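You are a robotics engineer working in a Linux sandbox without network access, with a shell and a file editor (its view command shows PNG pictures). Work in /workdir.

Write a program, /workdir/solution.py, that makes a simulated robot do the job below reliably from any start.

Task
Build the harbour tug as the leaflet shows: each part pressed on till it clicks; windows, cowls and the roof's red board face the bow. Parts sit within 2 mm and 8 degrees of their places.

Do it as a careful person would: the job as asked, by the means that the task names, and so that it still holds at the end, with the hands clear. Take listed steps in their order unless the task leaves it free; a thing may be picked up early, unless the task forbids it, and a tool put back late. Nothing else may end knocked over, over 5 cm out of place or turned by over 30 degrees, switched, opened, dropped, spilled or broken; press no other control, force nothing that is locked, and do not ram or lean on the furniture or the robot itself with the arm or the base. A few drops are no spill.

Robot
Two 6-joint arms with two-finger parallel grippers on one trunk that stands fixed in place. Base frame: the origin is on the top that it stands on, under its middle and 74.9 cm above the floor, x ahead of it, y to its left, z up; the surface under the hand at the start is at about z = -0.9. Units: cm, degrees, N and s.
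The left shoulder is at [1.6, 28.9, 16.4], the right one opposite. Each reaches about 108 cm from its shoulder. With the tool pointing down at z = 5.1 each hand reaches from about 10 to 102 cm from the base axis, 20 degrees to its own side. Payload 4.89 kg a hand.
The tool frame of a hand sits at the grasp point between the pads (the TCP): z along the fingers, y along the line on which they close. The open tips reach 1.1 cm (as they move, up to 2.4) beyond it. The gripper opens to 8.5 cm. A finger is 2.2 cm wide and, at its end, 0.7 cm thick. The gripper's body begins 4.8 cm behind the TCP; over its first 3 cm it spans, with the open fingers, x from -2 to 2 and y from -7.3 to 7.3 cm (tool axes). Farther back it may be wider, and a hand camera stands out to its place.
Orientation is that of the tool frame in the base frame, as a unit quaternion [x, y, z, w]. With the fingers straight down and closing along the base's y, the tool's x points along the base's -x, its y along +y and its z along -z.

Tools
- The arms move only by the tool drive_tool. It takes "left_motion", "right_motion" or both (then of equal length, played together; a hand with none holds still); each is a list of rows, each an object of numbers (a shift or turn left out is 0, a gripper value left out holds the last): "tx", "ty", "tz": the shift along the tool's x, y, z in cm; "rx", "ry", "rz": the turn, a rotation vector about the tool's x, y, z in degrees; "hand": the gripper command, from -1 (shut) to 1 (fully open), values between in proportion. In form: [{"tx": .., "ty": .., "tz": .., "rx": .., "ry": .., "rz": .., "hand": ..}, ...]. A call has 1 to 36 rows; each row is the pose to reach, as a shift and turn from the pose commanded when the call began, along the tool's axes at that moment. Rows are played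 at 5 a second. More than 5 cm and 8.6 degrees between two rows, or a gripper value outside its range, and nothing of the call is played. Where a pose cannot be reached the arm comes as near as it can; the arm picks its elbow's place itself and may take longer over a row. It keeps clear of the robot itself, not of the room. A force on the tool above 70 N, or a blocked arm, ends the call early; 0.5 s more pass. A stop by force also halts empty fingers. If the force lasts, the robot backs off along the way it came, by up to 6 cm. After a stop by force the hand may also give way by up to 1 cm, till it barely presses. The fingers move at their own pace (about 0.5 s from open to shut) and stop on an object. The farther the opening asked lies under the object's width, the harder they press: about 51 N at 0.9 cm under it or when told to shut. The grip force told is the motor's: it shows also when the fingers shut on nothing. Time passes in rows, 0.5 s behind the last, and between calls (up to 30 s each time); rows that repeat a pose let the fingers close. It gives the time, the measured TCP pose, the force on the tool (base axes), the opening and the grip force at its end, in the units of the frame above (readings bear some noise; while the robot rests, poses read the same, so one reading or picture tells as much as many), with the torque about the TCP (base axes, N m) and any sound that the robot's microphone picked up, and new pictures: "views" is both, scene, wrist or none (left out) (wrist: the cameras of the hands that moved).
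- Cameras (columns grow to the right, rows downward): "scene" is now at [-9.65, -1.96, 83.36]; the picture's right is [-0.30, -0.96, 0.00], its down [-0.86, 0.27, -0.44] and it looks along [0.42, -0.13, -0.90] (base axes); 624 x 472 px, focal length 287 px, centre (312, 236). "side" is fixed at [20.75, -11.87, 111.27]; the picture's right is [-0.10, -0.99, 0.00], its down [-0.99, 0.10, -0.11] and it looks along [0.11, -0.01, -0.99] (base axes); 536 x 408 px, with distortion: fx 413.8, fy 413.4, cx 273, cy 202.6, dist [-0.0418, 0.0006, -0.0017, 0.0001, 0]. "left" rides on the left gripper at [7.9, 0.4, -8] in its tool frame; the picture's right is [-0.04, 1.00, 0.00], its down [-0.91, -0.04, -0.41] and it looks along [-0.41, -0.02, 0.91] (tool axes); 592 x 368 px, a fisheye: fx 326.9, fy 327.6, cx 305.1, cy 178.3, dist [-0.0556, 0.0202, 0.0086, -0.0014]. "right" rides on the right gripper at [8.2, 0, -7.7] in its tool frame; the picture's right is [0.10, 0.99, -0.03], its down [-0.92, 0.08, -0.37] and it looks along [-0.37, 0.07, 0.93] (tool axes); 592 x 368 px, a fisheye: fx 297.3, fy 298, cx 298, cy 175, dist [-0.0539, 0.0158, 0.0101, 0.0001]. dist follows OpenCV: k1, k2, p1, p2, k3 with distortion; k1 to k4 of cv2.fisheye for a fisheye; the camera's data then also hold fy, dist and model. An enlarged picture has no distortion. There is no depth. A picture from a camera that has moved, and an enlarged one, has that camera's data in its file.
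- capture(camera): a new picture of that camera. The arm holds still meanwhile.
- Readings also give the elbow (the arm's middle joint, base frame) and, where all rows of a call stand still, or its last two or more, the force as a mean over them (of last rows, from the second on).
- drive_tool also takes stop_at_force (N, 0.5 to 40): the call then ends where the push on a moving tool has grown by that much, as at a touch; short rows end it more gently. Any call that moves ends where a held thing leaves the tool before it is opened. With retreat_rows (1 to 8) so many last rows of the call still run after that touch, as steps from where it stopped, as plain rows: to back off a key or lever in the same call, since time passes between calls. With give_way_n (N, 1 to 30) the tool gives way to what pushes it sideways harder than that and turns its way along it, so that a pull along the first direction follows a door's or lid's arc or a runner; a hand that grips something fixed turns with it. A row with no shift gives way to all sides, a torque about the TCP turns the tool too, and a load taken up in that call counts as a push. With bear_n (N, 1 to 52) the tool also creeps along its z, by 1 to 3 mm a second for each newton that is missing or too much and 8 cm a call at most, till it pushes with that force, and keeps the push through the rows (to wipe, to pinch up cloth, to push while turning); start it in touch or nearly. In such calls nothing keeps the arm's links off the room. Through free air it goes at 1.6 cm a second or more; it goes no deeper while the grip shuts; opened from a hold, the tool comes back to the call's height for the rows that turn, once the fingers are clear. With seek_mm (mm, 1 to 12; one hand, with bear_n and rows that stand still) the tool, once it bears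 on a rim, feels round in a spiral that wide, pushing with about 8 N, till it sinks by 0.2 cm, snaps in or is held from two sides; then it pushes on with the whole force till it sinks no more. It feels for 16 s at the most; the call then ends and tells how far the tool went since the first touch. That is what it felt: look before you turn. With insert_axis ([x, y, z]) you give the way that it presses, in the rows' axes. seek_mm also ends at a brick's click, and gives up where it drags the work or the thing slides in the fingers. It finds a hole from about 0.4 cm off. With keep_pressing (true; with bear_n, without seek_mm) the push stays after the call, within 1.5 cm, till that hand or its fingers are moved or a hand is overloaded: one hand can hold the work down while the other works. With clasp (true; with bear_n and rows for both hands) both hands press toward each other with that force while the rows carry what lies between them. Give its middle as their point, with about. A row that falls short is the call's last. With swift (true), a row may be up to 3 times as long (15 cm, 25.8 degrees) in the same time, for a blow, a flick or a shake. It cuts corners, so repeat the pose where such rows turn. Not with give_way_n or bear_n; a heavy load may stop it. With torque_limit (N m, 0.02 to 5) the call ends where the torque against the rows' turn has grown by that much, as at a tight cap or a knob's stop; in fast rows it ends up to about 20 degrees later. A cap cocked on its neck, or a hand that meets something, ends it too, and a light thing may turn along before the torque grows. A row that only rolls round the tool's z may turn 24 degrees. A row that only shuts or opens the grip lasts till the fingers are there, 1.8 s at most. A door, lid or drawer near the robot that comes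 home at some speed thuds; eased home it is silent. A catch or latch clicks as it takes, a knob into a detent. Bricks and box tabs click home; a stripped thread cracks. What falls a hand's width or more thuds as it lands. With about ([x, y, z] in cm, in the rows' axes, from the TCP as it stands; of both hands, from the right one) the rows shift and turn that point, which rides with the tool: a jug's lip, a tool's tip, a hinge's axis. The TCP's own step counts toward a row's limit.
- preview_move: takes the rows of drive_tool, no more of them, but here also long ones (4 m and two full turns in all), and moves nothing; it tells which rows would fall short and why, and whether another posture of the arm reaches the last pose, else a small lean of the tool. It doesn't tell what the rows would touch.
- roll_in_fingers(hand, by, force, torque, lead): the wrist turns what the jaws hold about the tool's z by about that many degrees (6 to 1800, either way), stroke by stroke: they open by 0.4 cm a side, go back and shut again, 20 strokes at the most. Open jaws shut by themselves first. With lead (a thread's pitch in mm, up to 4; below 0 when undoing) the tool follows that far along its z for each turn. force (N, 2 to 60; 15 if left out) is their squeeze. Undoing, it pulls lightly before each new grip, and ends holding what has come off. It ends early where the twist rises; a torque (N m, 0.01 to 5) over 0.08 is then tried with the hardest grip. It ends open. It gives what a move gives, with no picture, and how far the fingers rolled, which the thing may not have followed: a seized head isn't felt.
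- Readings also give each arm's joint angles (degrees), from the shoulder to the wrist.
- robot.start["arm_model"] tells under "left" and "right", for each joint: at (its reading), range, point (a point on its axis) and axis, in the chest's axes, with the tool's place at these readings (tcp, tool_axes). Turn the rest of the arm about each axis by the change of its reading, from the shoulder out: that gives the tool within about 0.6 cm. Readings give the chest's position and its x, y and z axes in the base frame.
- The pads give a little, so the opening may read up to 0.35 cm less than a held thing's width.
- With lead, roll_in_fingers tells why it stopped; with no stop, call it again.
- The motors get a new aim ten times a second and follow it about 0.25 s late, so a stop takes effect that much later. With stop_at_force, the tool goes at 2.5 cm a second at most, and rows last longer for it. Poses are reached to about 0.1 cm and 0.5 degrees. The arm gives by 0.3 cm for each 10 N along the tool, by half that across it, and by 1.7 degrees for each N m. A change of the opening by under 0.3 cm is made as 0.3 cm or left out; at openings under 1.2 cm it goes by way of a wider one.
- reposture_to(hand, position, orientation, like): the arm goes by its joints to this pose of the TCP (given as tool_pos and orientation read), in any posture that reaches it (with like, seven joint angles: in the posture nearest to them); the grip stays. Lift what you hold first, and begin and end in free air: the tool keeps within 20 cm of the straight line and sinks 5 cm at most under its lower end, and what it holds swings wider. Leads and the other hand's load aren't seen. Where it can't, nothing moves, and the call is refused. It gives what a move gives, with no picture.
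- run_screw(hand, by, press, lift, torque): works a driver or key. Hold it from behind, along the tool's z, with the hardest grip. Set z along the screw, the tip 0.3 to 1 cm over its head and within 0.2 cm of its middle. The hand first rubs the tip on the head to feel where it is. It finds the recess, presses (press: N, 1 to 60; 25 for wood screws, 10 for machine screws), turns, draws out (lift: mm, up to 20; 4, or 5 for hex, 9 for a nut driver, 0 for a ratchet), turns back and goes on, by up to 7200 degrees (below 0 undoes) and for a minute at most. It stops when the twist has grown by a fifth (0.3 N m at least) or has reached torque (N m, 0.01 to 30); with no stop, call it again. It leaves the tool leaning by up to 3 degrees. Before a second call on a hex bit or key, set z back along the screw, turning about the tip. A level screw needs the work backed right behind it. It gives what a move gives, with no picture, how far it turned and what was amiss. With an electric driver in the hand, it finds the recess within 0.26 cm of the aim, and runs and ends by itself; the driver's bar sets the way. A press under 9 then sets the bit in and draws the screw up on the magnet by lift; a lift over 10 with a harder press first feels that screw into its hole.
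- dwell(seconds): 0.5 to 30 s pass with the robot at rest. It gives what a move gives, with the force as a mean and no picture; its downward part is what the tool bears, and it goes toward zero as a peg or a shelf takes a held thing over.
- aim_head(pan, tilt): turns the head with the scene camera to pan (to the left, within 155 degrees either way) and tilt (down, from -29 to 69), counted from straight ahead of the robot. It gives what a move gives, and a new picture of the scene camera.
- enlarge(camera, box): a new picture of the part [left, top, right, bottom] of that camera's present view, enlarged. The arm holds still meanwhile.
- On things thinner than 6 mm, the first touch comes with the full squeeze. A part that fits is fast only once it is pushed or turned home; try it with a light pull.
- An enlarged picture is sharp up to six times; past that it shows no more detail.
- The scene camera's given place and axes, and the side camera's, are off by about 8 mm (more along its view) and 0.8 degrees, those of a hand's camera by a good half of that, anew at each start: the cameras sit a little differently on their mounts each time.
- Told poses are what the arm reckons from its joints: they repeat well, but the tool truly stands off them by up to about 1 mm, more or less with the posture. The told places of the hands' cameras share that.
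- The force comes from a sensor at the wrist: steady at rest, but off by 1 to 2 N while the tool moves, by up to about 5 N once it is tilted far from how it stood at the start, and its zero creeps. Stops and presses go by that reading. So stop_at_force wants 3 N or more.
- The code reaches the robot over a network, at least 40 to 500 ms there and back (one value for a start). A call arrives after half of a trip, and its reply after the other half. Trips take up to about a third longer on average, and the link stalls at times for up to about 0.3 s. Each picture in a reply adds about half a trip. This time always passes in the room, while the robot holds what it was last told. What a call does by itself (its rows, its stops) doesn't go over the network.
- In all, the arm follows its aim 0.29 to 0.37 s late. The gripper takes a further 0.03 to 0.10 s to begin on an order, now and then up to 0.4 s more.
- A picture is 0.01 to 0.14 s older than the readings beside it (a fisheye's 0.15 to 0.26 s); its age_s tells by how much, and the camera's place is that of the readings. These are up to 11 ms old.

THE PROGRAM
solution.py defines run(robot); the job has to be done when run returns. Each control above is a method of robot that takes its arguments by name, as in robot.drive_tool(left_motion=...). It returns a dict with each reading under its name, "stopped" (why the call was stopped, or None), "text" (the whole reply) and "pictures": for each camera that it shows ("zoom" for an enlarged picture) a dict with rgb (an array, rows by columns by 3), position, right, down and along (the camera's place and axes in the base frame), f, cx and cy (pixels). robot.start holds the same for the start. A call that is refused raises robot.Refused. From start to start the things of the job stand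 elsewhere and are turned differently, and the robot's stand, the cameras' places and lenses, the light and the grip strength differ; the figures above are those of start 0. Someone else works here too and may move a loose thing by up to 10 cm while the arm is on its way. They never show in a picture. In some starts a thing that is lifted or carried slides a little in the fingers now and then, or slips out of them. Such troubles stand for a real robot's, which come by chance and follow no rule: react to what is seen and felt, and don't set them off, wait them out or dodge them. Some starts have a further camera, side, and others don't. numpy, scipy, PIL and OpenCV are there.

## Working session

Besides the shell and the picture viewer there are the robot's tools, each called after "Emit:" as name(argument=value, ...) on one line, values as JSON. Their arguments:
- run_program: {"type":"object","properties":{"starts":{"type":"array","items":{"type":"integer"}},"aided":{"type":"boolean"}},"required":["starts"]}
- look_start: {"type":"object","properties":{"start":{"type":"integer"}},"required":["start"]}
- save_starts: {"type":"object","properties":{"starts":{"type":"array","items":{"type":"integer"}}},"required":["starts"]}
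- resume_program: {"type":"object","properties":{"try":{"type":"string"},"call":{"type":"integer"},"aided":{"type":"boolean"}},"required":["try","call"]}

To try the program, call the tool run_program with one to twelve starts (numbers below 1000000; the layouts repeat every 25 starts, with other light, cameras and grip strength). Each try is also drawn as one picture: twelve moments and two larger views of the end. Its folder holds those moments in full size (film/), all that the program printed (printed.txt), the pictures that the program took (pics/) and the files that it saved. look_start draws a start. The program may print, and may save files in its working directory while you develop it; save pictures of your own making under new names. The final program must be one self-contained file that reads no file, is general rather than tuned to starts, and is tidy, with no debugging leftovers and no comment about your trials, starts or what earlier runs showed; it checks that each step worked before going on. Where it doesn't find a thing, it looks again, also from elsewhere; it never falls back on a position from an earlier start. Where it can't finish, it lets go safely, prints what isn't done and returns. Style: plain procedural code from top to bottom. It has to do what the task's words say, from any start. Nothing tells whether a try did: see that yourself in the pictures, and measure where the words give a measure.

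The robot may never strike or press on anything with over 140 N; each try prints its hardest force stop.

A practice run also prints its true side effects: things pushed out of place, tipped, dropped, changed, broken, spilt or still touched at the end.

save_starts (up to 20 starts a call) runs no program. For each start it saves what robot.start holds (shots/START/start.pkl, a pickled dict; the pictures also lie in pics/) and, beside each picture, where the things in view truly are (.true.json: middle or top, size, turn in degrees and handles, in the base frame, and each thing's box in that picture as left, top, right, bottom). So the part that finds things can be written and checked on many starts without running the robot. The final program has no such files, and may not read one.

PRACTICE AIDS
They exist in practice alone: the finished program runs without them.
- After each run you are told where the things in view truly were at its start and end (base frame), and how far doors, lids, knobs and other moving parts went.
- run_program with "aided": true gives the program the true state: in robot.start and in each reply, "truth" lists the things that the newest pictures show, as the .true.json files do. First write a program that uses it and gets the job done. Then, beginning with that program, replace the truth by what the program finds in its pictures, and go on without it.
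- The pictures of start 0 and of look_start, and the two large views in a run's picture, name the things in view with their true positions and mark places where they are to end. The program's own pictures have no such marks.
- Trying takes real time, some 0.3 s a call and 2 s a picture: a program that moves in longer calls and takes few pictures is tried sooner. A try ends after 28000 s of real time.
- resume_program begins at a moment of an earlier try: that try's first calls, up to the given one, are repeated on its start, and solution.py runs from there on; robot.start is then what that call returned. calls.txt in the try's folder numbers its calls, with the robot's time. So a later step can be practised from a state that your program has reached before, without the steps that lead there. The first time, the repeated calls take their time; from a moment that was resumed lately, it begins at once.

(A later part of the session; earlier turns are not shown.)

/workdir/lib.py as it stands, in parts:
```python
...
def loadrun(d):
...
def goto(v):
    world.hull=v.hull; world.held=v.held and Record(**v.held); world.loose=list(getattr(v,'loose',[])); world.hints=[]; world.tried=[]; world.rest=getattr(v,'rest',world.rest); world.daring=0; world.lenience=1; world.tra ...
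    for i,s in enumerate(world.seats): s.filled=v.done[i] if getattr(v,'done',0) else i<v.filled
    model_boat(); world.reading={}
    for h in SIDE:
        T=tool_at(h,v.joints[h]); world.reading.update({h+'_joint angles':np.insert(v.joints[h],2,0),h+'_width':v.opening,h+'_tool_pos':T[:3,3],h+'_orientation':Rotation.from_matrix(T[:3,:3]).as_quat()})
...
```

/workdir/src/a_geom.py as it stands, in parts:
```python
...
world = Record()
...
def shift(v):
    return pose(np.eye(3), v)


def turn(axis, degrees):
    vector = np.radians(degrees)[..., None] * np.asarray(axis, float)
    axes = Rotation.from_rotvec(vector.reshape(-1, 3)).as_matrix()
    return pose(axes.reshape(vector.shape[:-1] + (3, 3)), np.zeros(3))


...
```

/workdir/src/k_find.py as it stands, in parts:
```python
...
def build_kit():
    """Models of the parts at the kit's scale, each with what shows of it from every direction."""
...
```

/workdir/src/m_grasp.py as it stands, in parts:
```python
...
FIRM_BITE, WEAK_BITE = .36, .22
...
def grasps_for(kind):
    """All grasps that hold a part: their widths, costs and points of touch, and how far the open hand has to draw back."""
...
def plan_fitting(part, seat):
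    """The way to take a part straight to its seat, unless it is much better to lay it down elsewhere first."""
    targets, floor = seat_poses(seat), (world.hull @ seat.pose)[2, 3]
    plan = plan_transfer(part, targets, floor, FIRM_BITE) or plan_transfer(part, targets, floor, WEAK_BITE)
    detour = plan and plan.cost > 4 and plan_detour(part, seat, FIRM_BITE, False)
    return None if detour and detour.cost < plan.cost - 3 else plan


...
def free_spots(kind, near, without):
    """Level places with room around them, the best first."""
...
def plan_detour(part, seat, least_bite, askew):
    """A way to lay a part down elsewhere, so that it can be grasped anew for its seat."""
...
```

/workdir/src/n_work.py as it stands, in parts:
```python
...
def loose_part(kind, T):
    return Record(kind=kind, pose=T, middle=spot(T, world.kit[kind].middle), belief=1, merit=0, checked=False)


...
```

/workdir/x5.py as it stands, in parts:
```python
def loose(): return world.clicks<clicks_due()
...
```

Emit:
run_program(starts=[213,214,215,217,218,219,220,231,232,241,246,247])

```text
start 213: the program ran to its end; ended at 1970 s after 885 calls; force stops 0; side effects: none; picture: runs/059_start213/film.png
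truly, at the start (base frame, cm): deckhouse middle [44.7, -8.3, 2.2], turned 91.0 degrees; towing winch middle [41.9, 20.2, 2.1], turned 169.0 degrees; engine hatch middle [38.0, -20.1, 1.5], turned -12.0 degrees; lifeboat middle [25.2, 18.7, 1.7], turned -172.0 degrees; anchor windlass middle [15.9, -31.8, 0.9], turned 174.0 degrees; wheelhouse middle [43.3, -44.7, 2.2], turned -145.0 degrees; wheelhouse roof middle [35.6, -43.3, 1.4], turned 160.0 degrees; signal mast middle [27.0, 41.8, 0.2], turned 161.0 degrees; roof beacon middle [24.3, -42.7, 1.3], turned -47.0 degrees; smokestack middle [55.6, 18.0, 1.2], turned -35.0 degrees; smokestack crown middle [32.1, 31.6, 1.2], turned 33.0 degrees; bollard middle [24.7, -32.9, 1.3], turned 75.0 degrees; bollard middle [23.7, 25.2, 1.3], turned 15.0 degrees; bollard middle [15.0, -23.1, 0.4], turned 118.0 degrees; life raft middle [48.1, 10.0, 1.3], turned 124.0 degrees; life raft middle [39.2, -26.2, 1.3], turned 144.0 degrees
truly, at the end (base frame, cm): deckhouse middle [28.4, -8.2, 6.2], turned -96.0 degrees; towing winch middle [29.4, 1.5, 6.1], turned 84.0 degrees; engine hatch middle [29.9, 5.8, 5.5], turned -96.0 degrees; lifeboat middle [29.9, 5.8, 7.0], turned -96.0 degrees; anchor windlass middle [27.4, -18.1, 5.8], turned 84.0 degrees; wheelhouse middle [27.9, -12.6, 8.9], turned -96.0 degrees; wheelhouse roof middle [27.9, -12.6, 10.8], turned -96.0 degrees; signal mast middle [28.1, -11.2, 15.0], turned -96.0 degrees; roof beacon middle [27.8, -14.0, 12.1], turned -26.0 degrees; smokestack middle [28.5, -7.1, 9.5], turned -91.0 degrees; smokestack crown middle [28.5, -7.1, 11.7], turned 40.0 degrees; bollard middle [28.5, 9.8, 5.7], turned 169.0 degrees; bollard middle [32.1, 9.4, 5.7], turned 134.0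 degrees; bollard middle [27.0, -21.5, 5.7], turned -121.0 degrees; life raft middle [33.1, -4.4, 5.7], turned 84.0 degrees; life raft middle [24.6, -3.5, 5.7], turned -95.0 degrees
Trying again: the bollard slipped out of the fingers.
Trying again: the life raft is no longer where it was.
Trying again: the life raft cannot be set down there as it is held.
The tug is built.

start 214: the program ran to its end; ended at 1707 s after 772 calls; force stops 0; side effects: none; picture: runs/059_start214/film.png
truly, at the start (base frame, cm): deckhouse middle [46.6, 1.5, 1.9], turned 102.0 degrees; towing winch middle [47.8, -10.8, 1.7], turned -30.0 degrees; engine hatch middle [35.3, 37.6, 1.2], turned -102.0 degrees; lifeboat middle [30.0, 47.4, 1.1], turned 179.0 degrees; anchor windlass middle [43.0, -24.5, 1.1], turned 151.0 degrees; wheelhouse middle [50.6, -36.0, 1.9], turned -148.0 degrees; wheelhouse roof middle [23.9, -24.0, 0.8], turned 31.0 degrees; signal mast middle [49.4, 37.7, 0.4], turned -25.0 degrees; roof beacon middle [42.9, -43.6, 0.0], turned 116.0 degrees; smokestack middle [44.0, 43.1, 1.7], turned 166.0 degrees; smokestack crown middle [17.7, 50.0, 0.0], turned -96.0 degrees; bollard middle [18.4, 33.9, 0.1], turned -174.0 degrees; bollard middle [47.7, 26.7, 0.9], turned -29.0 degrees; bollard middle [41.1, -30.6, 0.9], turned 29.0 degrees; life raft middle [23.2, 35.3, 1.0], turned -98.0 degrees; life raft middle [47.5, -28.1, 1.0], turned 160.0 degrees
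truly, at the end (base frame, cm): deckhouse middle [31.6, 0.8, 6.0], turned -84.0 degrees; towing winch middle [30.6, 10.8, 5.8], turned -84.0 degrees; engine hatch middle [30.2, 15.1, 5.2], turned 96.0 degrees; lifeboat middle [30.2, 15.1, 6.7], turned 96.0 degrees; anchor windlass middle [32.7, -9.3, 5.5], turned -84.0 degrees; wheelhouse middle [32.1, -3.7, 8.7], turned -84.0 degrees; wheelhouse roof middle [32.1, -3.7, 10.6], turned -84.0 degrees; signal mast middle [31.9, -2.2, 14.9], turned 95.0 degrees; roof beacon middle [32.2, -5.1, 12.0], turned 150.0 degrees; smokestack middle [31.5, 1.9, 9.3], turned -76.0 degrees; smokestack crown middle [31.5, 1.9, 11.6], turned -150.0 degrees; bollard middle [27.9, 18.8, 5.4], turned 139.0 degrees; bollard middle [31.6, 19.2, 5.4], turned 167.0 degrees; bollard middle [33.0, -12.8, 5.4], turned -103.0 degrees; life raft middle [35.5, 5.6, 5.5], turned 96.0 degrees; life raft middle [26.8, 4.7, 5.5], turned -84.0 degrees
The tug is built.

start 215: the program ran to its end; ended at 2004 s after 898 calls; force stops 0; side effects: none; picture: runs/059_start215/film.png
truly, at the start (base frame, cm): deckhouse middle [41.8, -2.3, 1.7], turned -82.0 degrees; towing winch middle [43.5, 14.4, 1.5], turned 147.0 degrees; engine hatch middle [42.5, -16.9, 0.9], turned 69.0 degrees; lifeboat middle [43.9, 22.3, 1.1], turned -135.0 degrees; anchor windlass middle [33.6, -28.0, 0.9], turned 117.0 degrees; wheelhouse middle [46.4, -28.1, 1.7], turned -4.0 degrees; wheelhouse roof middle [26.3, -30.5, 0.8], turned -133.0 degrees; signal mast middle [37.2, 39.1, 0.3], turned 40.0 degrees; roof beacon middle [41.9, -32.3, 0.7], turned 175.0 degrees; smokestack middle [52.9, 34.8, 0.6], turned -144.0 degrees; smokestack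 crown middle [46.4, 36.4, 0.4], turned -83.0 degrees; bollard middle [39.3, 16.5, 0.7], turned -93.0 degrees; bollard middle [46.8, 42.1, -0.1], turned -67.0 degrees; bollard middle [41.7, -21.1, 0.7], turned -130.0 degrees; life raft middle [19.1, 40.4, -0.1], turned -164.0 degrees; life raft middle [15.5, -24.9, -0.1], turned -70.0 degrees
truly, at the end (base frame, cm): deckhouse middle [27.7, -4.9, 5.9], turned -87.0 degrees; towing winch middle [27.2, 5.3, 5.7], turned 93.0 degrees; engine hatch middle [27.0, 9.7, 5.1], turned -88.0 degrees; lifeboat middle [27.0, 9.7, 6.6], turned 92.0 degrees; anchor windlass middle [28.1, -15.2, 5.4], turned 93.0 degrees; wheelhouse middle [27.9, -9.5, 8.6], turned -88.0 degrees; wheelhouse roof middle [27.9, -9.5, 10.6], turned -88.0 degrees; signal mast middle [27.8, -8.0, 15.0], turned 93.0 degrees; roof beacon middle [27.9, -10.9, 12.0], turned -62.0 degrees; smokestack middle [27.6, -3.7, 9.2], turned 136.0 degrees; smokestack crown middle [27.6, -3.7, 11.6], turned -175.0 degrees; bollard middle [24.9, 13.6, 5.3], turned -174.0 degrees; bollard middle [28.7, 13.8, 5.3], turned 135.0 degrees; bollard middle [28.3, -18.8, 5.3], turned 114.0 degrees; life raft middle [23.0, -0.7, 5.3], turned -87.0 degrees; life raft middle [31.9, -0.3, 5.3], turned -87.0 degrees
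Trying again: the bollard has not clicked home.
Trying again: the cowl does not sit well between the fingers.
Trying again: the cowl slipped out of the fingers.
The tug is built.

start 217: the program ran to its end; ended at 1542 s after 748 calls; force stops 0; side effects: none; picture: runs/059_start217/film.png
truly, at the start (base frame, cm): deckhouse middle [46.4, 0.7, 1.5], turned 106.0 degrees; towing winch middle [53.1, 35.5, 1.0], turned 63.0 degrees; engine hatch middle [43.1, -15.7, 0.8], turned -20.0 degrees; lifeboat middle [23.4, 38.9, 1.0], turned -43.0 degrees; anchor windlass middle [45.3, -37.3, 0.7], turned 39.0 degrees; wheelhouse middle [37.0, -31.7, 1.5], turned 26.0 degrees; wheelhouse roof middle [39.3, -44.2, 0.7], turned 155.0 degrees; signal mast middle [45.1, 17.9, 0.3], turned 144.0 degrees; roof beacon middle [52.9, -35.0, 0.1], turned -1.0 degrees; smokestack middle [17.4, 35.9, 0.4], turned -87.0 degrees; smokestack crown middle [42.2, 46.3, -0.4], turned -128.0 degrees; bollard middle [48.3, 26.4, 0.6], turned 36.0 degrees; bollard middle [31.4, 32.4, 0.6], turned -19.0 degrees; bollard middle [32.3, -34.2, 0.6], turned -155.0 degrees; life raft middle [25.6, 26.6, 0.6], turned 56.0 degrees; life raft middle [43.2, -29.1, 0.6], turned 62.0 degrees
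truly, at the end (base frame, cm): deckhouse middle [31.2, -4.3, 5.5], turned -90.0 degrees; towing winch middle [31.1, 5.5, 5.4], turned 90.0 degrees; engine hatch middle [31.0, 9.8, 4.8], turned 90.0 degrees; lifeboat middle [31.0, 9.8, 6.2], turned -89.0 degrees; anchor windlass middle [31.2, -14.3, 5.1], turned 90.0 degrees; wheelhouse middle [31.2, -8.7, 8.2], turned -90.0 degrees; wheelhouse roof middle [31.2, -8.7, 10.1], turned -90.0 degrees; signal mast middle [31.2, -7.3, 14.3], turned -89.0 degrees; roof beacon middle [31.2, -10.1, 11.4], turned 94.0 degrees; smokestack middle [31.1, -3.2, 8.8], turned -88.0 degrees; smokestack crown middle [31.1, -3.2, 11.0], turned -30.0 degrees; bollard middle [32.8, 13.6, 5.0], turned 121.0 degrees; bollard middle [31.3, -17.7, 5.0], turned 1.0 degrees; bollard middle [29.2, 13.6, 5.0], turned -157.0 degrees; life raft middle [35.4, 0.0, 5.0], turned 90.0 degrees; life raft middle [26.8, -0.1, 5.0], turned -90.0 degrees
Trying again: the lifeboat slipped out of the fingers.
The tug is built.

start 218: the program ran to its end; ended at 1732 s after 783 calls; force stops 0; side effects: none; picture: runs/059_start218/film.png
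truly, at the start (base frame, cm): deckhouse middle [46.0, 5.8, 2.1], turned 88.0 degrees; towing winch middle [40.1, 36.4, 2.0], turned -51.0 degrees; engine hatch middle [44.3, -9.3, 1.4], turned -74.0 degrees; lifeboat middle [39.0, 43.0, 1.6], turned 111.0 degrees; anchor windlass middle [17.5, -17.0, 0.4], turned -107.0 degrees; wheelhouse middle [6.3, -16.7, 1.2], turned -74.0 degrees; wheelhouse roof middle [45.2, -36.1, 1.3], turned 142.0 degrees; signal mast middle [45.9, 52.9, 0.4], turned 107.0 degrees; roof beacon middle [39.0, -32.8, 1.1], turned 82.0 degrees; smokestack middle [37.0, 52.0, 1.1], turned 169.0 degrees; smokestack crown middle [57.4, 29.4, 0.2], turned 163.0 degrees; bollard middle [35.1, 37.6, 1.1], turned 143.0 degrees; bollard middle [22.6, -37.0, 1.1], turned 117.0 degrees; bollard middle [26.7, -34.9, 1.1], turned -23.0 degrees; life raft middle [22.2, 19.5, 0.3], turned 74.0 degrees; life raft middle [29.6, -39.9, 0.3], turned 85.0 degrees
truly, at the end (base frame, cm): deckhouse middle [32.0, 4.3, 6.3], turned -92.0 degrees; towing winch middle [32.4, 14.6, 6.1], turned -92.0 degrees; engine hatch middle [32.6, 19.0, 5.5], turned -92.0 degrees; lifeboat middle [32.6, 19.0, 7.0], turned 88.0 degrees; anchor windlass middle [31.6, -6.0, 5.8], turned -92.0 degrees; wheelhouse middle [31.8, -0.3, 9.1], turned -92.0 degrees; wheelhouse roof middle [31.8, -0.3, 11.0], turned -92.0 degrees; signal mast middle [31.9, 1.2, 15.4], turned -92.0 degrees; roof beacon middle [31.8, -1.7, 12.4], turned -75.0 degrees; smokestack middle [32.1, 5.5, 9.7], turned -79.0 degrees; smokestack crown middle [32.1, 5.5, 12.0], turned 66.0 degrees; bollard middle [34.6, 22.9, 5.7], turned -47.0 degrees; bollard middle [31.5, -9.6, 5.7], turned -1.0 degrees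; bollard middle [30.8, 23.1, 5.7], turned 179.0 degrees; life raft middle [36.6, 8.6, 5.8], turned 88.0 degrees; life raft middle [27.7, 9.0, 5.8], turned -92.0 degrees
The tug is built.

start 219: the program ran to its end; ended at 2039 s after 910 calls; force stops 0; side effects: none; picture: runs/059_start219/film.png
truly, at the start (base frame, cm): deckhouse middle [43.5, -0.4, 2.5], turned 92.0 degrees; towing winch middle [30.9, 38.3, 2.4], turned -144.0 degrees; engine hatch middle [41.9, -12.9, 1.8], turned 3.0 degrees; lifeboat middle [3.4, 26.2, 1.1], turned -73.0 degrees; anchor windlass middle [37.2, -48.1, 0.9], turned 113.0 degrees; wheelhouse middle [22.3, -34.5, 2.5], turned -47.0 degrees; wheelhouse roof middle [35.6, -34.7, 1.7], turned -23.0 degrees; signal mast middle [28.3, 32.8, 1.3], turned 89.0 degrees; roof beacon middle [49.0, -44.3, 0.7], turned 140.0 degrees; smokestack middle [45.5, 11.8, 2.3], turned 59.0 degrees; smokestack crown middle [19.3, 46.5, 0.6], turned -165.0 degrees; bollard middle [44.4, 20.0, 1.6], turned 160.0 degrees; bollard middle [48.8, 36.4, 0.7], turned -2.0 degrees; bollard middle [18.4, -26.1, 0.7], turned -50.0 degrees; life raft middle [37.7, 44.5, 0.7], turned 158.0 degrees; life raft middle [26.1, -45.8, 0.7], turned -21.0 degrees
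truly, at the end (base frame, cm): deckhouse middle [29.2, -3.0, 6.7], turned -88.0 degrees; towing winch middle [28.8, 7.3, 6.6], turned 92.0 degrees; engine hatch middle [28.6, 11.8, 6.0], turned 92.0 degrees; lifeboat middle [28.6, 11.8, 7.5], turned 92.0 degrees; anchor windlass middle [29.6, -13.3, 6.3], turned -88.0 degrees; wheelhouse middle [29.4, -7.6, 9.5], turned -87.0 degrees; wheelhouse roof middle [29.4, -7.6, 11.5], turned -87.0 degrees; signal mast middle [29.3, -6.1, 15.9], turned -87.0 degrees; roof beacon middle [29.5, -9.0, 12.9], turned 170.0 degrees; smokestack middle [29.2, -1.8, 10.1], turned -171.0 degrees; smokestack crown middle [29.2, -1.8, 12.5], turned -58.0 degrees; bollard middle [29.8, -16.9, 6.2], turned 4.0 degrees; bollard middle [30.3, 15.8, 6.2], turned 139.0 degrees; bollard middle [26.6, 15.7, 6.2], turned -21.0 degrees; life raft middle [33.5, 1.7, 6.2], turned 92.0 degrees; life raft middle [24.5, 1.3, 6.2], turned -88.0 degrees
Trying again: the cowl slipped out of the fingers.
Trying again: the wheelhouse could not be lifted.
Trying again: the wheelhouse slipped out of the fingers.
Trying again: the beacon slipped out of the fingers.
The tug is built.

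start 220: the program did not end by itself; ended at 490 s after 212 calls; force stops 0; side effects: none; picture: runs/059_start220/film.png
truly, at the start (base frame, cm): deckhouse middle [43.4, 5.7, 2.2], turned -87.0 degrees; towing winch middle [44.0, 19.0, 2.1], turned -36.0 degrees; engine hatch middle [44.6, -5.4, 1.5], turned 90.0 degrees; lifeboat middle [53.0, 33.5, 0.8], turned -61.0 degrees; anchor windlass middle [18.3, -19.3, 0.6], turned 173.0 degrees; wheelhouse middle [41.0, -26.9, 2.2], turned -101.0 degrees; wheelhouse roof middle [20.3, -43.3, 0.5], turned -17.0 degrees; signal mast middle [25.8, 45.6, 1.1], turned -56.0 degrees; roof beacon middle [18.7, -4.0, 0.4], turned -171.0 degrees; smokestack middle [42.7, 28.9, 2.1], turned 152.0 degrees; smokestack crown middle [45.4, 55.6, 0.4], turned 55.0 degrees; bollard middle [46.3, 39.0, 1.3], turned -157.0 degrees; bollard middle [33.1, 53.6, 0.4], turned -61.0 degrees; bollard middle [37.8, -33.1, 1.3], turned 144.0 degrees; life raft middle [20.9, 32.2, 1.3], turned -48.0 degrees; life raft middle [32.6, -23.8, 1.3], turned 114.0 degrees
truly, at the end (base frame, cm): deckhouse middle [43.4, 5.7, 2.2], turned -87.0 degrees; towing winch middle [44.1, 19.0, 2.1], turned -36.0 degrees; engine hatch middle [44.6, -5.4, 1.5], turned 90.0 degrees; lifeboat middle [53.0, 33.5, 0.8], turned -61.0 degrees; anchor windlass middle [18.3, -19.3, 0.6], turned 173.0 degrees; wheelhouse middle [41.1, -26.9, 2.2], turned -101.0 degrees; wheelhouse roof middle [20.3, -43.3, 0.5], turned -17.0 degrees; signal mast middle [25.8, 45.6, 1.1], turned -56.0 degrees; roof beacon middle [18.7, -4.0, 0.4], turned -171.0 degrees; smokestack middle [42.5, 28.7, 2.1], turned -137.0 degrees; smokestack crown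 middle [45.4, 55.6, 0.4], turned 55.0 degrees; bollard middle [30.5, 22.8, 5.7], turned -174.0 degrees; bollard middle [26.9, 22.7, 5.7], turned 177.0 degrees; bollard middle [29.6, -8.1, 5.7], turned -3.0 degrees; life raft middle [20.9, 32.2, 1.3], turned -48.0 degrees; life raft middle [32.6, -23.8, 1.3], turned 114.0 degrees
Trying again: the fingers did not close on the bollard.

start 231: the program ran to its end; ended at 1718 s after 752 calls; force stops 0; side effects: none; picture: runs/059_start231/film.png
truly, at the start (base frame, cm): deckhouse middle [42.7, -1.5, 1.7], turned 80.0 degrees; towing winch middle [39.9, 30.9, 1.6], turned -17.0 degrees; engine hatch middle [43.7, -15.5, 1.0], turned 66.0 degrees; lifeboat middle [60.7, 30.6, 0.3], turned 110.0 degrees; anchor windlass middle [20.4, -31.4, 0.6], turned -178.0 degrees; wheelhouse middle [26.5, -41.2, 1.7], turned 54.0 degrees; wheelhouse roof middle [41.8, -48.6, 0.6], turned 26.0 degrees; signal mast middle [31.6, 19.9, 0.6], turned -28.0 degrees; roof beacon middle [19.0, -37.4, -0.1], turned 139.0 degrees; smokestack middle [37.5, 43.1, 0.7], turned -53.0 degrees; smokestack crown middle [22.8, 20.9, 0.7], turned 13.0 degrees; bollard middle [43.9, 16.5, 0.8], turned 42.0 degrees; bollard middle [36.9, -28.2, 0.8], turned -163.0 degrees; bollard middle [39.7, -30.3, 0.8], turned 11.0 degrees; life raft middle [28.3, 35.1, 0.8], turned -138.0 degrees; life raft middle [25.3, -50.7, -0.1], turned 98.0 degrees
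truly, at the end (base frame, cm): deckhouse middle [29.6, -5.7, 5.7], turned -89.0 degrees; towing winch middle [29.3, 4.0, 5.5], turned 91.0 degrees; engine hatch middle [29.2, 8.2, 5.0], turned -89.0 degrees; lifeboat middle [29.2, 8.2, 6.4], turned -89.0 degrees; anchor windlass middle [29.8, -15.4, 5.2], turned -89.0 degrees; wheelhouse middle [29.6, -10.0, 8.3], turned -89.0 degrees; wheelhouse roof middle [29.6, -10.0, 10.1], turned -89.0 degrees; signal mast middle [29.6, -8.6, 14.3], turned -89.0 degrees; roof beacon middle [29.7, -11.4, 11.4], turned -47.0 degrees; smokestack middle [29.5, -4.5, 8.9], turned -94.0 degrees; smokestack crown middle [29.5, -4.5, 11.1], turned 17.0 degrees; bollard middle [29.8, -18.8, 5.1], turned -98.0 degrees; bollard middle [30.9, 12.0, 5.1], turned 130.0 degrees; bollard middle [27.4, 11.9, 5.1], turned 178.0 degrees; life raft middle [33.7, -1.4, 5.2], turned 91.0 degrees; life raft middle [25.2, -1.5, 5.2], turned -88.0 degrees
Trying again: the bollard slipped out of the fingers.
The tug is built.

start 232: the program did not end by itself; ended at 613 s after 252 calls; force stops 0; side effects: none; picture: runs/059_start232/film.png
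truly, at the start (base frame, cm): deckhouse middle [42.3, -9.8, 2.1], turned 85.0 degrees; towing winch middle [36.5, 17.2, 2.0], turned -22.0 degrees; engine hatch middle [42.7, -24.5, 1.4], turned 128.0 degrees; lifeboat middle [49.2, 15.7, 1.2], turned 136.0 degrees; anchor windlass middle [29.6, -37.3, 1.4], turned 115.0 degrees; wheelhouse middle [53.8, -43.4, 1.2], turned 93.0 degrees; wheelhouse roof middle [21.1, -43.7, 1.3], turned 10.0 degrees; signal mast middle [17.2, 34.1, 0.1], turned -3.0 degrees; roof beacon middle [46.4, -34.2, 1.2], turned -178.0 degrees; smokestack middle [14.8, 31.7, 1.0], turned -57.0 degrees; smokestack crown middle [34.0, 31.2, 0.8], turned -35.0 degrees; bollard middle [21.8, 28.5, 1.2], turned -26.0 degrees; bollard middle [42.8, 28.4, 1.2], turned -46.0 degrees; bollard middle [22.3, -56.1, 0.3], turned 39.0 degrees; life raft middle [50.4, 23.1, 0.3], turned -52.0 degrees; life raft middle [44.6, -40.9, 1.2], turned -82.0 degrees
truly, at the end (base frame, cm): deckhouse middle [42.3, -9.9, 2.1], turned 85.0 degrees; towing winch middle [36.5, 17.2, 2.0], turned -22.0 degrees; engine hatch middle [42.7, -24.6, 1.4], turned 128.0 degrees; lifeboat middle [49.2, 15.7, 1.2], turned 136.0 degrees; anchor windlass middle [29.6, -37.3, 1.4], turned 115.0 degrees; wheelhouse middle [53.8, -43.4, 1.2], turned 93.0 degrees; wheelhouse roof middle [21.1, -43.7, 1.3], turned 10.0 degrees; signal mast middle [17.2, 34.1, 0.1], turned -3.0 degrees; roof beacon middle [46.4, -34.2, 1.2], turned -178.0 degrees; smokestack middle [14.8, 31.7, 1.0], turned -57.0 degrees; smokestack crown middle [34.0, 31.2, 0.8], turned -35.0 degrees; bollard middle [26.9, 4.0, 5.5], turned -178.0 degrees; bollard middle [29.1, -26.7, 5.5], turned 3.0 degrees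; bollard middle [30.4, 4.1, 5.5], turned 123.0 degrees; life raft middle [24.6, -9.4, 5.6], turned -89.0 degrees; life raft middle [33.1, -9.3, 5.6], turned 91.0 degrees

start 241: the program ran to its end; ended at 1662 s after 707 calls; force stops 0; side effects: none; picture: runs/059_start241/film.png
truly, at the start (base frame, cm): deckhouse middle [45.6, -2.7, 1.9], turned -74.0 degrees; towing winch middle [49.8, 22.5, 1.8], turned 65.0 degrees; engine hatch middle [48.8, -14.7, 1.2], turned 163.0 degrees; lifeboat middle [30.8, 22.7, 1.4], turned -47.0 degrees; anchor windlass middle [39.9, -47.5, 0.3], turned -169.0 degrees; wheelhouse middle [29.6, -42.5, 1.9], turned -150.0 degrees; wheelhouse roof middle [47.6, -48.1, 0.3], turned -178.0 degrees; signal mast middle [35.6, 32.9, 0.8], turned 68.0 degrees; roof beacon middle [20.1, -31.1, 0.2], turned 166.0 degrees; smokestack middle [45.4, 29.8, 1.7], turned -114.0 degrees; smokestack crown middle [48.4, 33.5, 0.9], turned -63.0 degrees; bollard middle [42.5, -24.0, 1.0], turned -136.0 degrees; bollard middle [22.1, 42.5, 0.2], turned 32.0 degrees; bollard middle [28.1, -34.3, 1.0], turned 155.0 degrees; life raft middle [31.7, 36.8, 1.0], turned 88.0 degrees; life raft middle [48.9, -22.3, 1.0], turned -58.0 degrees
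truly, at the end (base frame, cm): deckhouse middle [31.9, -4.8, 5.8], turned -86.0 degrees; towing winch middle [31.3, 4.7, 5.7], turned 94.0 degrees; engine hatch middle [31.0, 8.9, 5.1], turned -86.0 degrees; lifeboat middle [31.0, 8.9, 6.5], turned 94.0 degrees; anchor windlass middle [32.5, -14.5, 5.4], turned -86.0 degrees; wheelhouse middle [32.2, -9.1, 8.5], turned -86.0 degrees; wheelhouse roof middle [32.2, -9.1, 10.3], turned -86.0 degrees; signal mast middle [32.1, -7.7, 14.4], turned -86.0 degrees; roof beacon middle [32.3, -10.5, 11.6], turned -19.0 degrees; smokestack middle [31.8, -3.7, 9.0], turned -92.0 degrees; smokestack crown middle [31.8, -3.7, 11.2], turned 53.0 degrees; bollard middle [32.7, -17.9, 5.3], turned 3.0 degrees; bollard middle [32.6, 12.8, 5.3], turned 168.0 degrees; bollard middle [29.0, 12.6, 5.3], turned -176.0 degrees; life raft middle [27.5, -0.9, 5.3], turned -86.0 degrees; life raft middle [35.8, -0.4, 5.3], turned 94.0 degrees
The tug is built.

start 246: the program ran to its end; ended at 1553 s after 710 calls; force stops 0; side effects: none; picture: runs/059_start246/film.png
truly, at the start (base frame, cm): deckhouse middle [45.7, 4.9, 1.4], turned 81.0 degrees; towing winch middle [27.2, 32.1, 1.3], turned 67.0 degrees; engine hatch middle [48.2, -8.8, 0.7], turned -18.0 degrees; lifeboat middle [67.3, 34.0, 0.1], turned 130.0 degrees; anchor windlass middle [46.1, -24.1, 0.7], turned 53.0 degrees; wheelhouse middle [18.9, -7.8, 0.6], turned -1.0 degrees; wheelhouse roof middle [47.8, -39.1, 0.3], turned -67.0 degrees; signal mast middle [35.7, 41.9, 0.3], turned -12.0 degrees; roof beacon middle [43.8, -14.9, 0.5], turned 123.0 degrees; smokestack middle [43.7, 17.8, 1.2], turned -152.0 degrees; smokestack crown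 middle [31.0, 53.6, -0.4], turned -118.0 degrees; bollard middle [49.4, 52.6, -0.3], turned -16.0 degrees; bollard middle [18.4, 40.7, -0.3], turned 166.0 degrees; bollard middle [36.0, -21.4, 0.5], turned -60.0 degrees; life raft middle [19.6, 26.4, -0.3], turned 70.0 degrees; life raft middle [19.7, -23.7, -0.3], turned 87.0 degrees
truly, at the end (base frame, cm): deckhouse middle [30.7, 4.0, 5.3], turned -91.0 degrees; towing winch middle [30.9, 13.5, 5.2], turned 89.0 degrees; engine hatch middle [31.0, 17.7, 4.6], turned -91.0 degrees; lifeboat middle [31.0, 17.7, 6.0], turned 89.0 degrees; anchor windlass middle [30.4, -5.6, 4.9], turned -91.0 degrees; wheelhouse middle [30.6, -0.3, 7.9], turned -91.0 degrees; wheelhouse roof middle [30.6, -0.3, 9.7], turned -91.0 degrees; signal mast middle [30.6, 1.1, 13.8], turned -91.0 degrees; roof beacon middle [30.5, -1.6, 11.0], turned -33.0 degrees; smokestack middle [30.7, 5.1, 8.5], turned -46.0 degrees; smokestack crown middle [30.7, 5.1, 10.7], turned -102.0 degrees; bollard middle [29.3, 21.4, 4.8], turned 177.0 degrees; bollard middle [32.9, 21.3, 4.8], turned 106.0 degrees; bollard middle [30.3, -8.9, 4.8], turned -140.0 degrees; life raft middle [34.9, 8.1, 4.8], turned 89.0 degrees; life raft middle [26.6, 8.3, 4.8], turned -92.0 degrees
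Trying again: the bollard is no longer where it was.
The tug is built.

start 247: the program ran to its end; ended at 1858 s after 807 calls; force stops 0; side effects: none; picture: runs/059_start247/film.png
truly, at the start (base frame, cm): deckhouse middle [43.2, -12.7, 2.1], turned 84.0 degrees; towing winch middle [51.9, 28.4, 1.6], turned 76.0 degrees; engine hatch middle [42.1, -24.4, 1.4], turned -63.0 degrees; lifeboat middle [45.1, 2.1, 1.6], turned 25.0 degrees; anchor windlass middle [19.9, -43.3, 0.5], turned 2.0 degrees; wheelhouse middle [52.1, -40.7, 1.7], turned 116.0 degrees; wheelhouse roof middle [20.4, -50.1, 1.0], turned -74.0 degrees; signal mast middle [35.0, 28.6, 0.9], turned -9.0 degrees; roof beacon middle [48.2, -32.1, 1.1], turned 154.0 degrees; smokestack middle [26.6, 28.4, 1.9], turned 129.0 degrees; smokestack crown middle [48.2, 36.7, 0.2], turned -105.0 degrees; bollard middle [17.7, 20.8, 0.3], turned 167.0 degrees; bollard middle [34.3, 12.2, 1.2], turned 157.0 degrees; bollard middle [29.4, -57.0, 0.3], turned 140.0 degrees; life raft middle [31.6, 17.2, 1.2], turned -129.0 degrees; life raft middle [23.8, -38.0, 1.2], turned -78.0 degrees
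truly, at the end (base frame, cm): deckhouse middle [30.1, -12.8, 6.0], turned -90.0 degrees; towing winch middle [30.1, -3.2, 5.8], turned 90.0 degrees; engine hatch middle [30.1, 1.0, 5.3], turned -90.0 degrees; lifeboat middle [30.1, 1.0, 6.7], turned -89.0 degrees; anchor windlass middle [30.2, -22.5, 5.6], turned 90.0 degrees; wheelhouse middle [30.1, -17.1, 8.6], turned -90.0 degrees; wheelhouse roof middle [30.1, -17.1, 10.4], turned -90.0 degrees; signal mast middle [30.1, -15.7, 14.5], turned 91.0 degrees; roof beacon middle [30.1, -18.5, 11.8], turned -63.0 degrees; smokestack middle [30.1, -11.7, 9.2], turned -73.0 degrees; smokestack crown middle [30.1, -11.7, 11.4], turned -73.0 degrees; bollard middle [28.3, 4.7, 5.5], turned 179.0 degrees; bollard middle [31.8, 4.7, 5.5], turned 149.0 degrees; bollard middle [30.2, -25.9, 5.5], turned -9.0 degrees; life raft middle [34.3, -8.6, 5.5], turned 90.0 degrees; life raft middle [25.9, -8.6, 5.5], turned -90.0 degrees
The tug is built.
```

```bash
cd /workdir && export OMP_NUM_THREADS=1 && cat > t69.py <<'E'
from lib import *
import tracemalloc
rng=np.random.default_rng(0)
V=loadrun('runs/055_start196'); build_kit()
for v in V: v.rgb=None
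seen=set()
tracemalloc.start()
for n,seat in enumerate(world.seats):
    kind=seat.kind
    if kind in seen: continue
    seen.add(kind); m=world.kit[kind]
    v=next(v for v in V[30:] if sum(v.done)==n); goto(v); world.held=None; world.loose=[p for p in world.loose if p.kind!=kind]
    spots=free_spots(kind,np.r_[30,20,0],None)
    part=loose_part(kind,shift(spots[0])@turn(Z,40)@m.rests[np.abs(m.rests[:,2,2]).argmin()]); world.loose.append(part)
    out=[]
    for f in (lambda:grasps_for(kind),lambda:plan_fitting(part,seat),lambda:plan_detour(part,seat,FIRM_BITE,False),lambda:plan_detour(part,seat,FIRM_BITE,True)):
        tracemalloc.reset_peak(); t=time.time(); f(); out.append('%4d MB %4.1fs'%(tracemalloc.get_traced_memory()[1]/1e6,time.time()-t))
    print('%-12s'%kind,'r %.2f'%m.radius,'rests',len(m.rests),'grasps %7d'%len(grasps_for(kind).cost),' | '.join(out),flush=True)
E
python t69.py; cat dev0.py dev1.py | head -80
```

```text
bollard      r 1.23 rests 3 grasps  212246   73 MB  0.4s |  190 MB  1.1s |  190 MB  3.6s |  275 MB  5.2s
life raft    r 1.74 rests 5 grasps  454846  191 MB  0.7s |  149 MB  1.0s |  716 MB  6.5s | 1058 MB 10.4s
windlass     r 2.17 rests 6 grasps  496094  248 MB  1.1s |  162 MB  0.7s |  781 MB  6.3s | 1154 MB 10.7s
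hatch        r 2.93 rests 8 grasps  207730  159 MB  0.5s |   69 MB  0.5s |  328 MB  3.9s |  484 MB  6.2s
winch        r 2.85 rests 6 grasps  188838  103 MB  0.9s |   63 MB  1.2s |  299 MB  5.2s |  441 MB  7.8s
lifeboat     r 2.89 rests 5 grasps  126418   78 MB  0.7s |   46 MB  0.5s |  142 MB  3.2s |  296 MB  5.2s
deckhouse    r 7.56 rests 4 grasps  113762   64 MB  1.0s |   47 MB  0.8s |  128 MB  3.2s |  266 MB  5.4s
cowl         r 1.96 rests 3 grasps  262060  111 MB  0.8s |   87 MB  0.4s |  293 MB  3.0s |  611 MB  5.5s
red light    r 1.26 rests 3 grasps  197568  115 MB  0.4s |  179 MB  4.7s |  179 MB  3.2s |  258 MB  4.8s
green light  r 1.26 rests 3 grasps  197568  104 MB  0.4s |  179 MB  4.8s |  179 MB  3.4s |  258 MB  5.2s
wheelhouse   r 3.26 rests 6 grasps  231056  115 MB  0.7s |   78 MB  0.8s |  366 MB  5.7s |  540 MB  8.6s
smokestack   r 2.53 rests 3 grasps   99630   78 MB  0.4s |   92 MB  0.7s |   92 MB  3.1s |  132 MB  4.4s
roof         r 3.49 rests 6 grasps  219996   95 MB  0.6s |   75 MB  2.3s |  349 MB  6.0s |  515 MB  9.0s
crown        r 1.60 rests 3 grasps  298292  143 MB  0.3s |  269 MB  1.2s |  269 MB  4.0s |  389 MB  5.9s
mast         r 3.92 rests 5 grasps  108750   93 MB  0.7s |   39 MB  0.5s |  174 MB  6.3s |  256 MB  7.6s
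beacon       r 1.25 rests 3 grasps  201716   91 MB  0.4s |  184 MB  1.5s |  184 MB  6.4s |  264 MB  4.8s
import pickle,time,sys
np.set_printoptions(suppress=True,precision=2,linewidth=250)
OUT=[]; LOG=[]
def P(*a):
    if not OUT: OUT.append(open('out.txt','w'))
    print(*a,file=OUT[0],flush=True)
def stack():
    f=sys._getframe(2); n=[]
    while f:
        if f.f_code.co_name not in ('run','<module>','drive','wrapped','_run_code','_run_module_code','run_path','_run_module_as_main'): n.append(f.f_code.co_name)
        f=f.f_back
    return '<'.join(n[:3])
class Spy:
    def __init__(s,r): s.r=r; s.start=r.start; s.Refused=r.Refused; s.n=0
    def __getattr__(s,name):
        def call(**k):
            r=getattr(s.r,name)(**k); s.n+=1
            if name=='preview_move' and 'short' in r['text']: P(' PREVIEW',r['text'][:200])
            if name=='drive_tool':
                h='left' if 'left_motion' in k else 'right'
                extra=[l.replace("the force on the tool changed by as much as was asked; the commanded pose now lies on the row's line, as far along as the tool got",'FORCE') for l in r['text'].split('\n') if not l.startswith(('left_','right_','chest','head','time_s','left joints','right joints','stops so far'))]
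                P(' #%d'%s.n,r['time_s'],stack(),h[0],len(k[h+'_motion']),r[h+'_tool_pos'],'F',r[h+'_force'],'w',r[h+'_width'],*extra)
            return r
        return call
_ph=photograph
def photograph(hand,target,radius):
    v=_ph(hand,target,radius); v.n=len(LOG); d=dict(vars(v)); d.update(blurs={},target=target,tag=stack(),rgb=cv2.imencode('.webp',v.rgb,[cv2.IMWRITE_WEBP_QUALITY,101])[1],q={h:joints(h) for h in SIDE}); LOG.append(d)
    P('photo',v.n,d['tag'],hand,target,v.pose[:3,3],joints(hand).round(),'cpu',round(time.process_time())); return v
def dump():
    pickle.dump(dict(log=LOG,**{k:v for k,v in vars(world).items() if k not in('robot','reading','kit') and not k.endswith('_model')}),open('log.pkl','wb'))


import traceback
_fe=fit_edges
def fit_edges(model,T,views,slack,reaches,others=()):
    U,s=_fe(model,T,views,slack,reaches,others); c=sys._getframe(1).f_code.co_name
    if c in('take_hold','check_grip','aim_at','press_home','track_hull','find_hull','sight_boat','check_seated'):
        at=model.middle if model not in [] and model is not world.peg_model else world.seat.pose[:3,3]
        P('   fit',c,'boat' if model is world.peg_model else 'part','sup %.2f'%s,'d',spot(U,at)-spot(T,at),'r',rotation_vector(U@inv(T)).round(1))
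        LOG[-1].setdefault('fits',[]).append((c,'boat' if model is world.peg_model else next((k for k,m in getattr(world,'kit',{}).items() if m is model),None),T,U,s))
    return U,s
def wrap(name,before=None,after=None):
    f=globals()[name]
    def wrapped(*a,**k):
        if before: before(*a,**k)
        try: r=f(*a,**k)
        except Trouble as e:
            if not hasattr(e,'said'): e.said=1; P('!! TROUBLE',name,e)
            raise
        if after: after(r,*a,**k)
        return r
    globals()[name]=wrapped
def show_plan(tag):
    def f(pl,part,*a,**k):
        if not pl: P('PLAN',tag,'none',part.kind,part.middle,part.pose[2,:3]); return
        a,b=pl.source@pl.grasp,pl.target@pl.grasp
        P('PLAN',tag,part.kind,part.middle,'up',part.pose[2,:3],'%s %d/%d%s c%.1f play %.1f slant %.1f w %.2f'%(pl.hand[0],angle(a[:3,2],-Z),angle(b[:3,2],-Z),'v' if b[2,0]<-.1 else '',pl.cost,pl.play,pl.slant,pl.width),'from',a[:3,3],'to',b[:3,3])
    return f
def seat_start(seat): world.seat=seat; P('=====SEAT',[s is seat for s in world.seats].index(True),seat.kind,'call',world.robot.n,'cpu',round(time.process_time()))
wrap('fill',seat_start)
wrap('plan_fitting',None,show_plan('fit')); wrap('plan_detour',None,show_plan('detour'))
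wrap('inspect',None,lambda r,p,*a:P('INSPECT',p.kind,p.middle,'->',[(f.kind,f.middle,round(f.support,2),round(float(f.votes),2)) for f in r]))
wrap('survey',None,lambda r,t:P('SURVEY',len(world.loose),[(p.kind[:5],*p.middle[:2].round().astype(int).tolist(),int(100*p.belief)) for p in sorted(world.loose,key=lambda p:p.kind)]))
wrap('scan',None,lambda r,t:P('SCAN',t,[(p.kind[:5],*p.middle[:2].round().astype(int).tolist(),int(100*p.belief)) for p in world.loose if apart(p.middle,t)<18],'HINTS',[(p.kind[:5],*p.middle[:2].round().astype(int).tolist(),int(100*p.votes)) for p in world.hints if apart(p.middle,t)<18]))
wrap('set_on_peg',lambda home:P('GOAL',(home@inv(world.held.pose))[:3,3]))
wrap('touch_down',None,lambda r,h,g,s:P('TOUCH',round(r[2]-g[2,3],2),r[:2]-g[:2,3],g[:2,3]))
wrap('park',None,lambda r,h,s=None:P('PARK',h,s,world.rest[h]))
wrap('track_hull',lambda h:setattr(world,'h0',world.hull),lambda r,h:P('HULL',(world.hull-world.h0)[:2,3],rotation_vector(world.hull@inv(world.h0))[2].round(2)))
wrap('hover_to_press',None,lambda r,*a:P('PRESSGOAL',r[1][:3,3]))
wrap('window_match',None,lambda r,*a:P('WINDOWS',r))
wrap('calibrate',None,lambda r:P('CAL',world.hull[:3,3],rotation_vector(world.hull),world.scale))
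for n in('drive','relay','pick_up','aim_at','press_home','recover','lay_down','carry_to','locate'): wrap(n)
def _note(v,*a): LOG[-1].update(hull=world.hull,filled=sum(s.filled for s in world.seats),held=world.held and dict(vars(world.held)),loose=[Record(**vars(p)) for p in world.loose],rest=dict(world.rest),done=[s.filled for s in world.seats])
wrap('photograph',None,_note)
def proof():
    try:
        t=spot(world.hull,(1,0,4)); eye=spot(world.hull,(24,0,22)); hand=nearer_hand(eye)
        fake=[Record(pose=shift(spot(world.hull,(23*np.cos(a),23*np.sin(a),24))),tool=np.eye(4)) for a in np.radians([70,110,150,180,-70,-110,-150])]
        v=look(hand,t,9.5,29,49,fake); cv2.imwrite('proof.jpg',v.rgb[...,::-1]); use('left'); use('right')
    except Exception as e: P('no proof',e)
```

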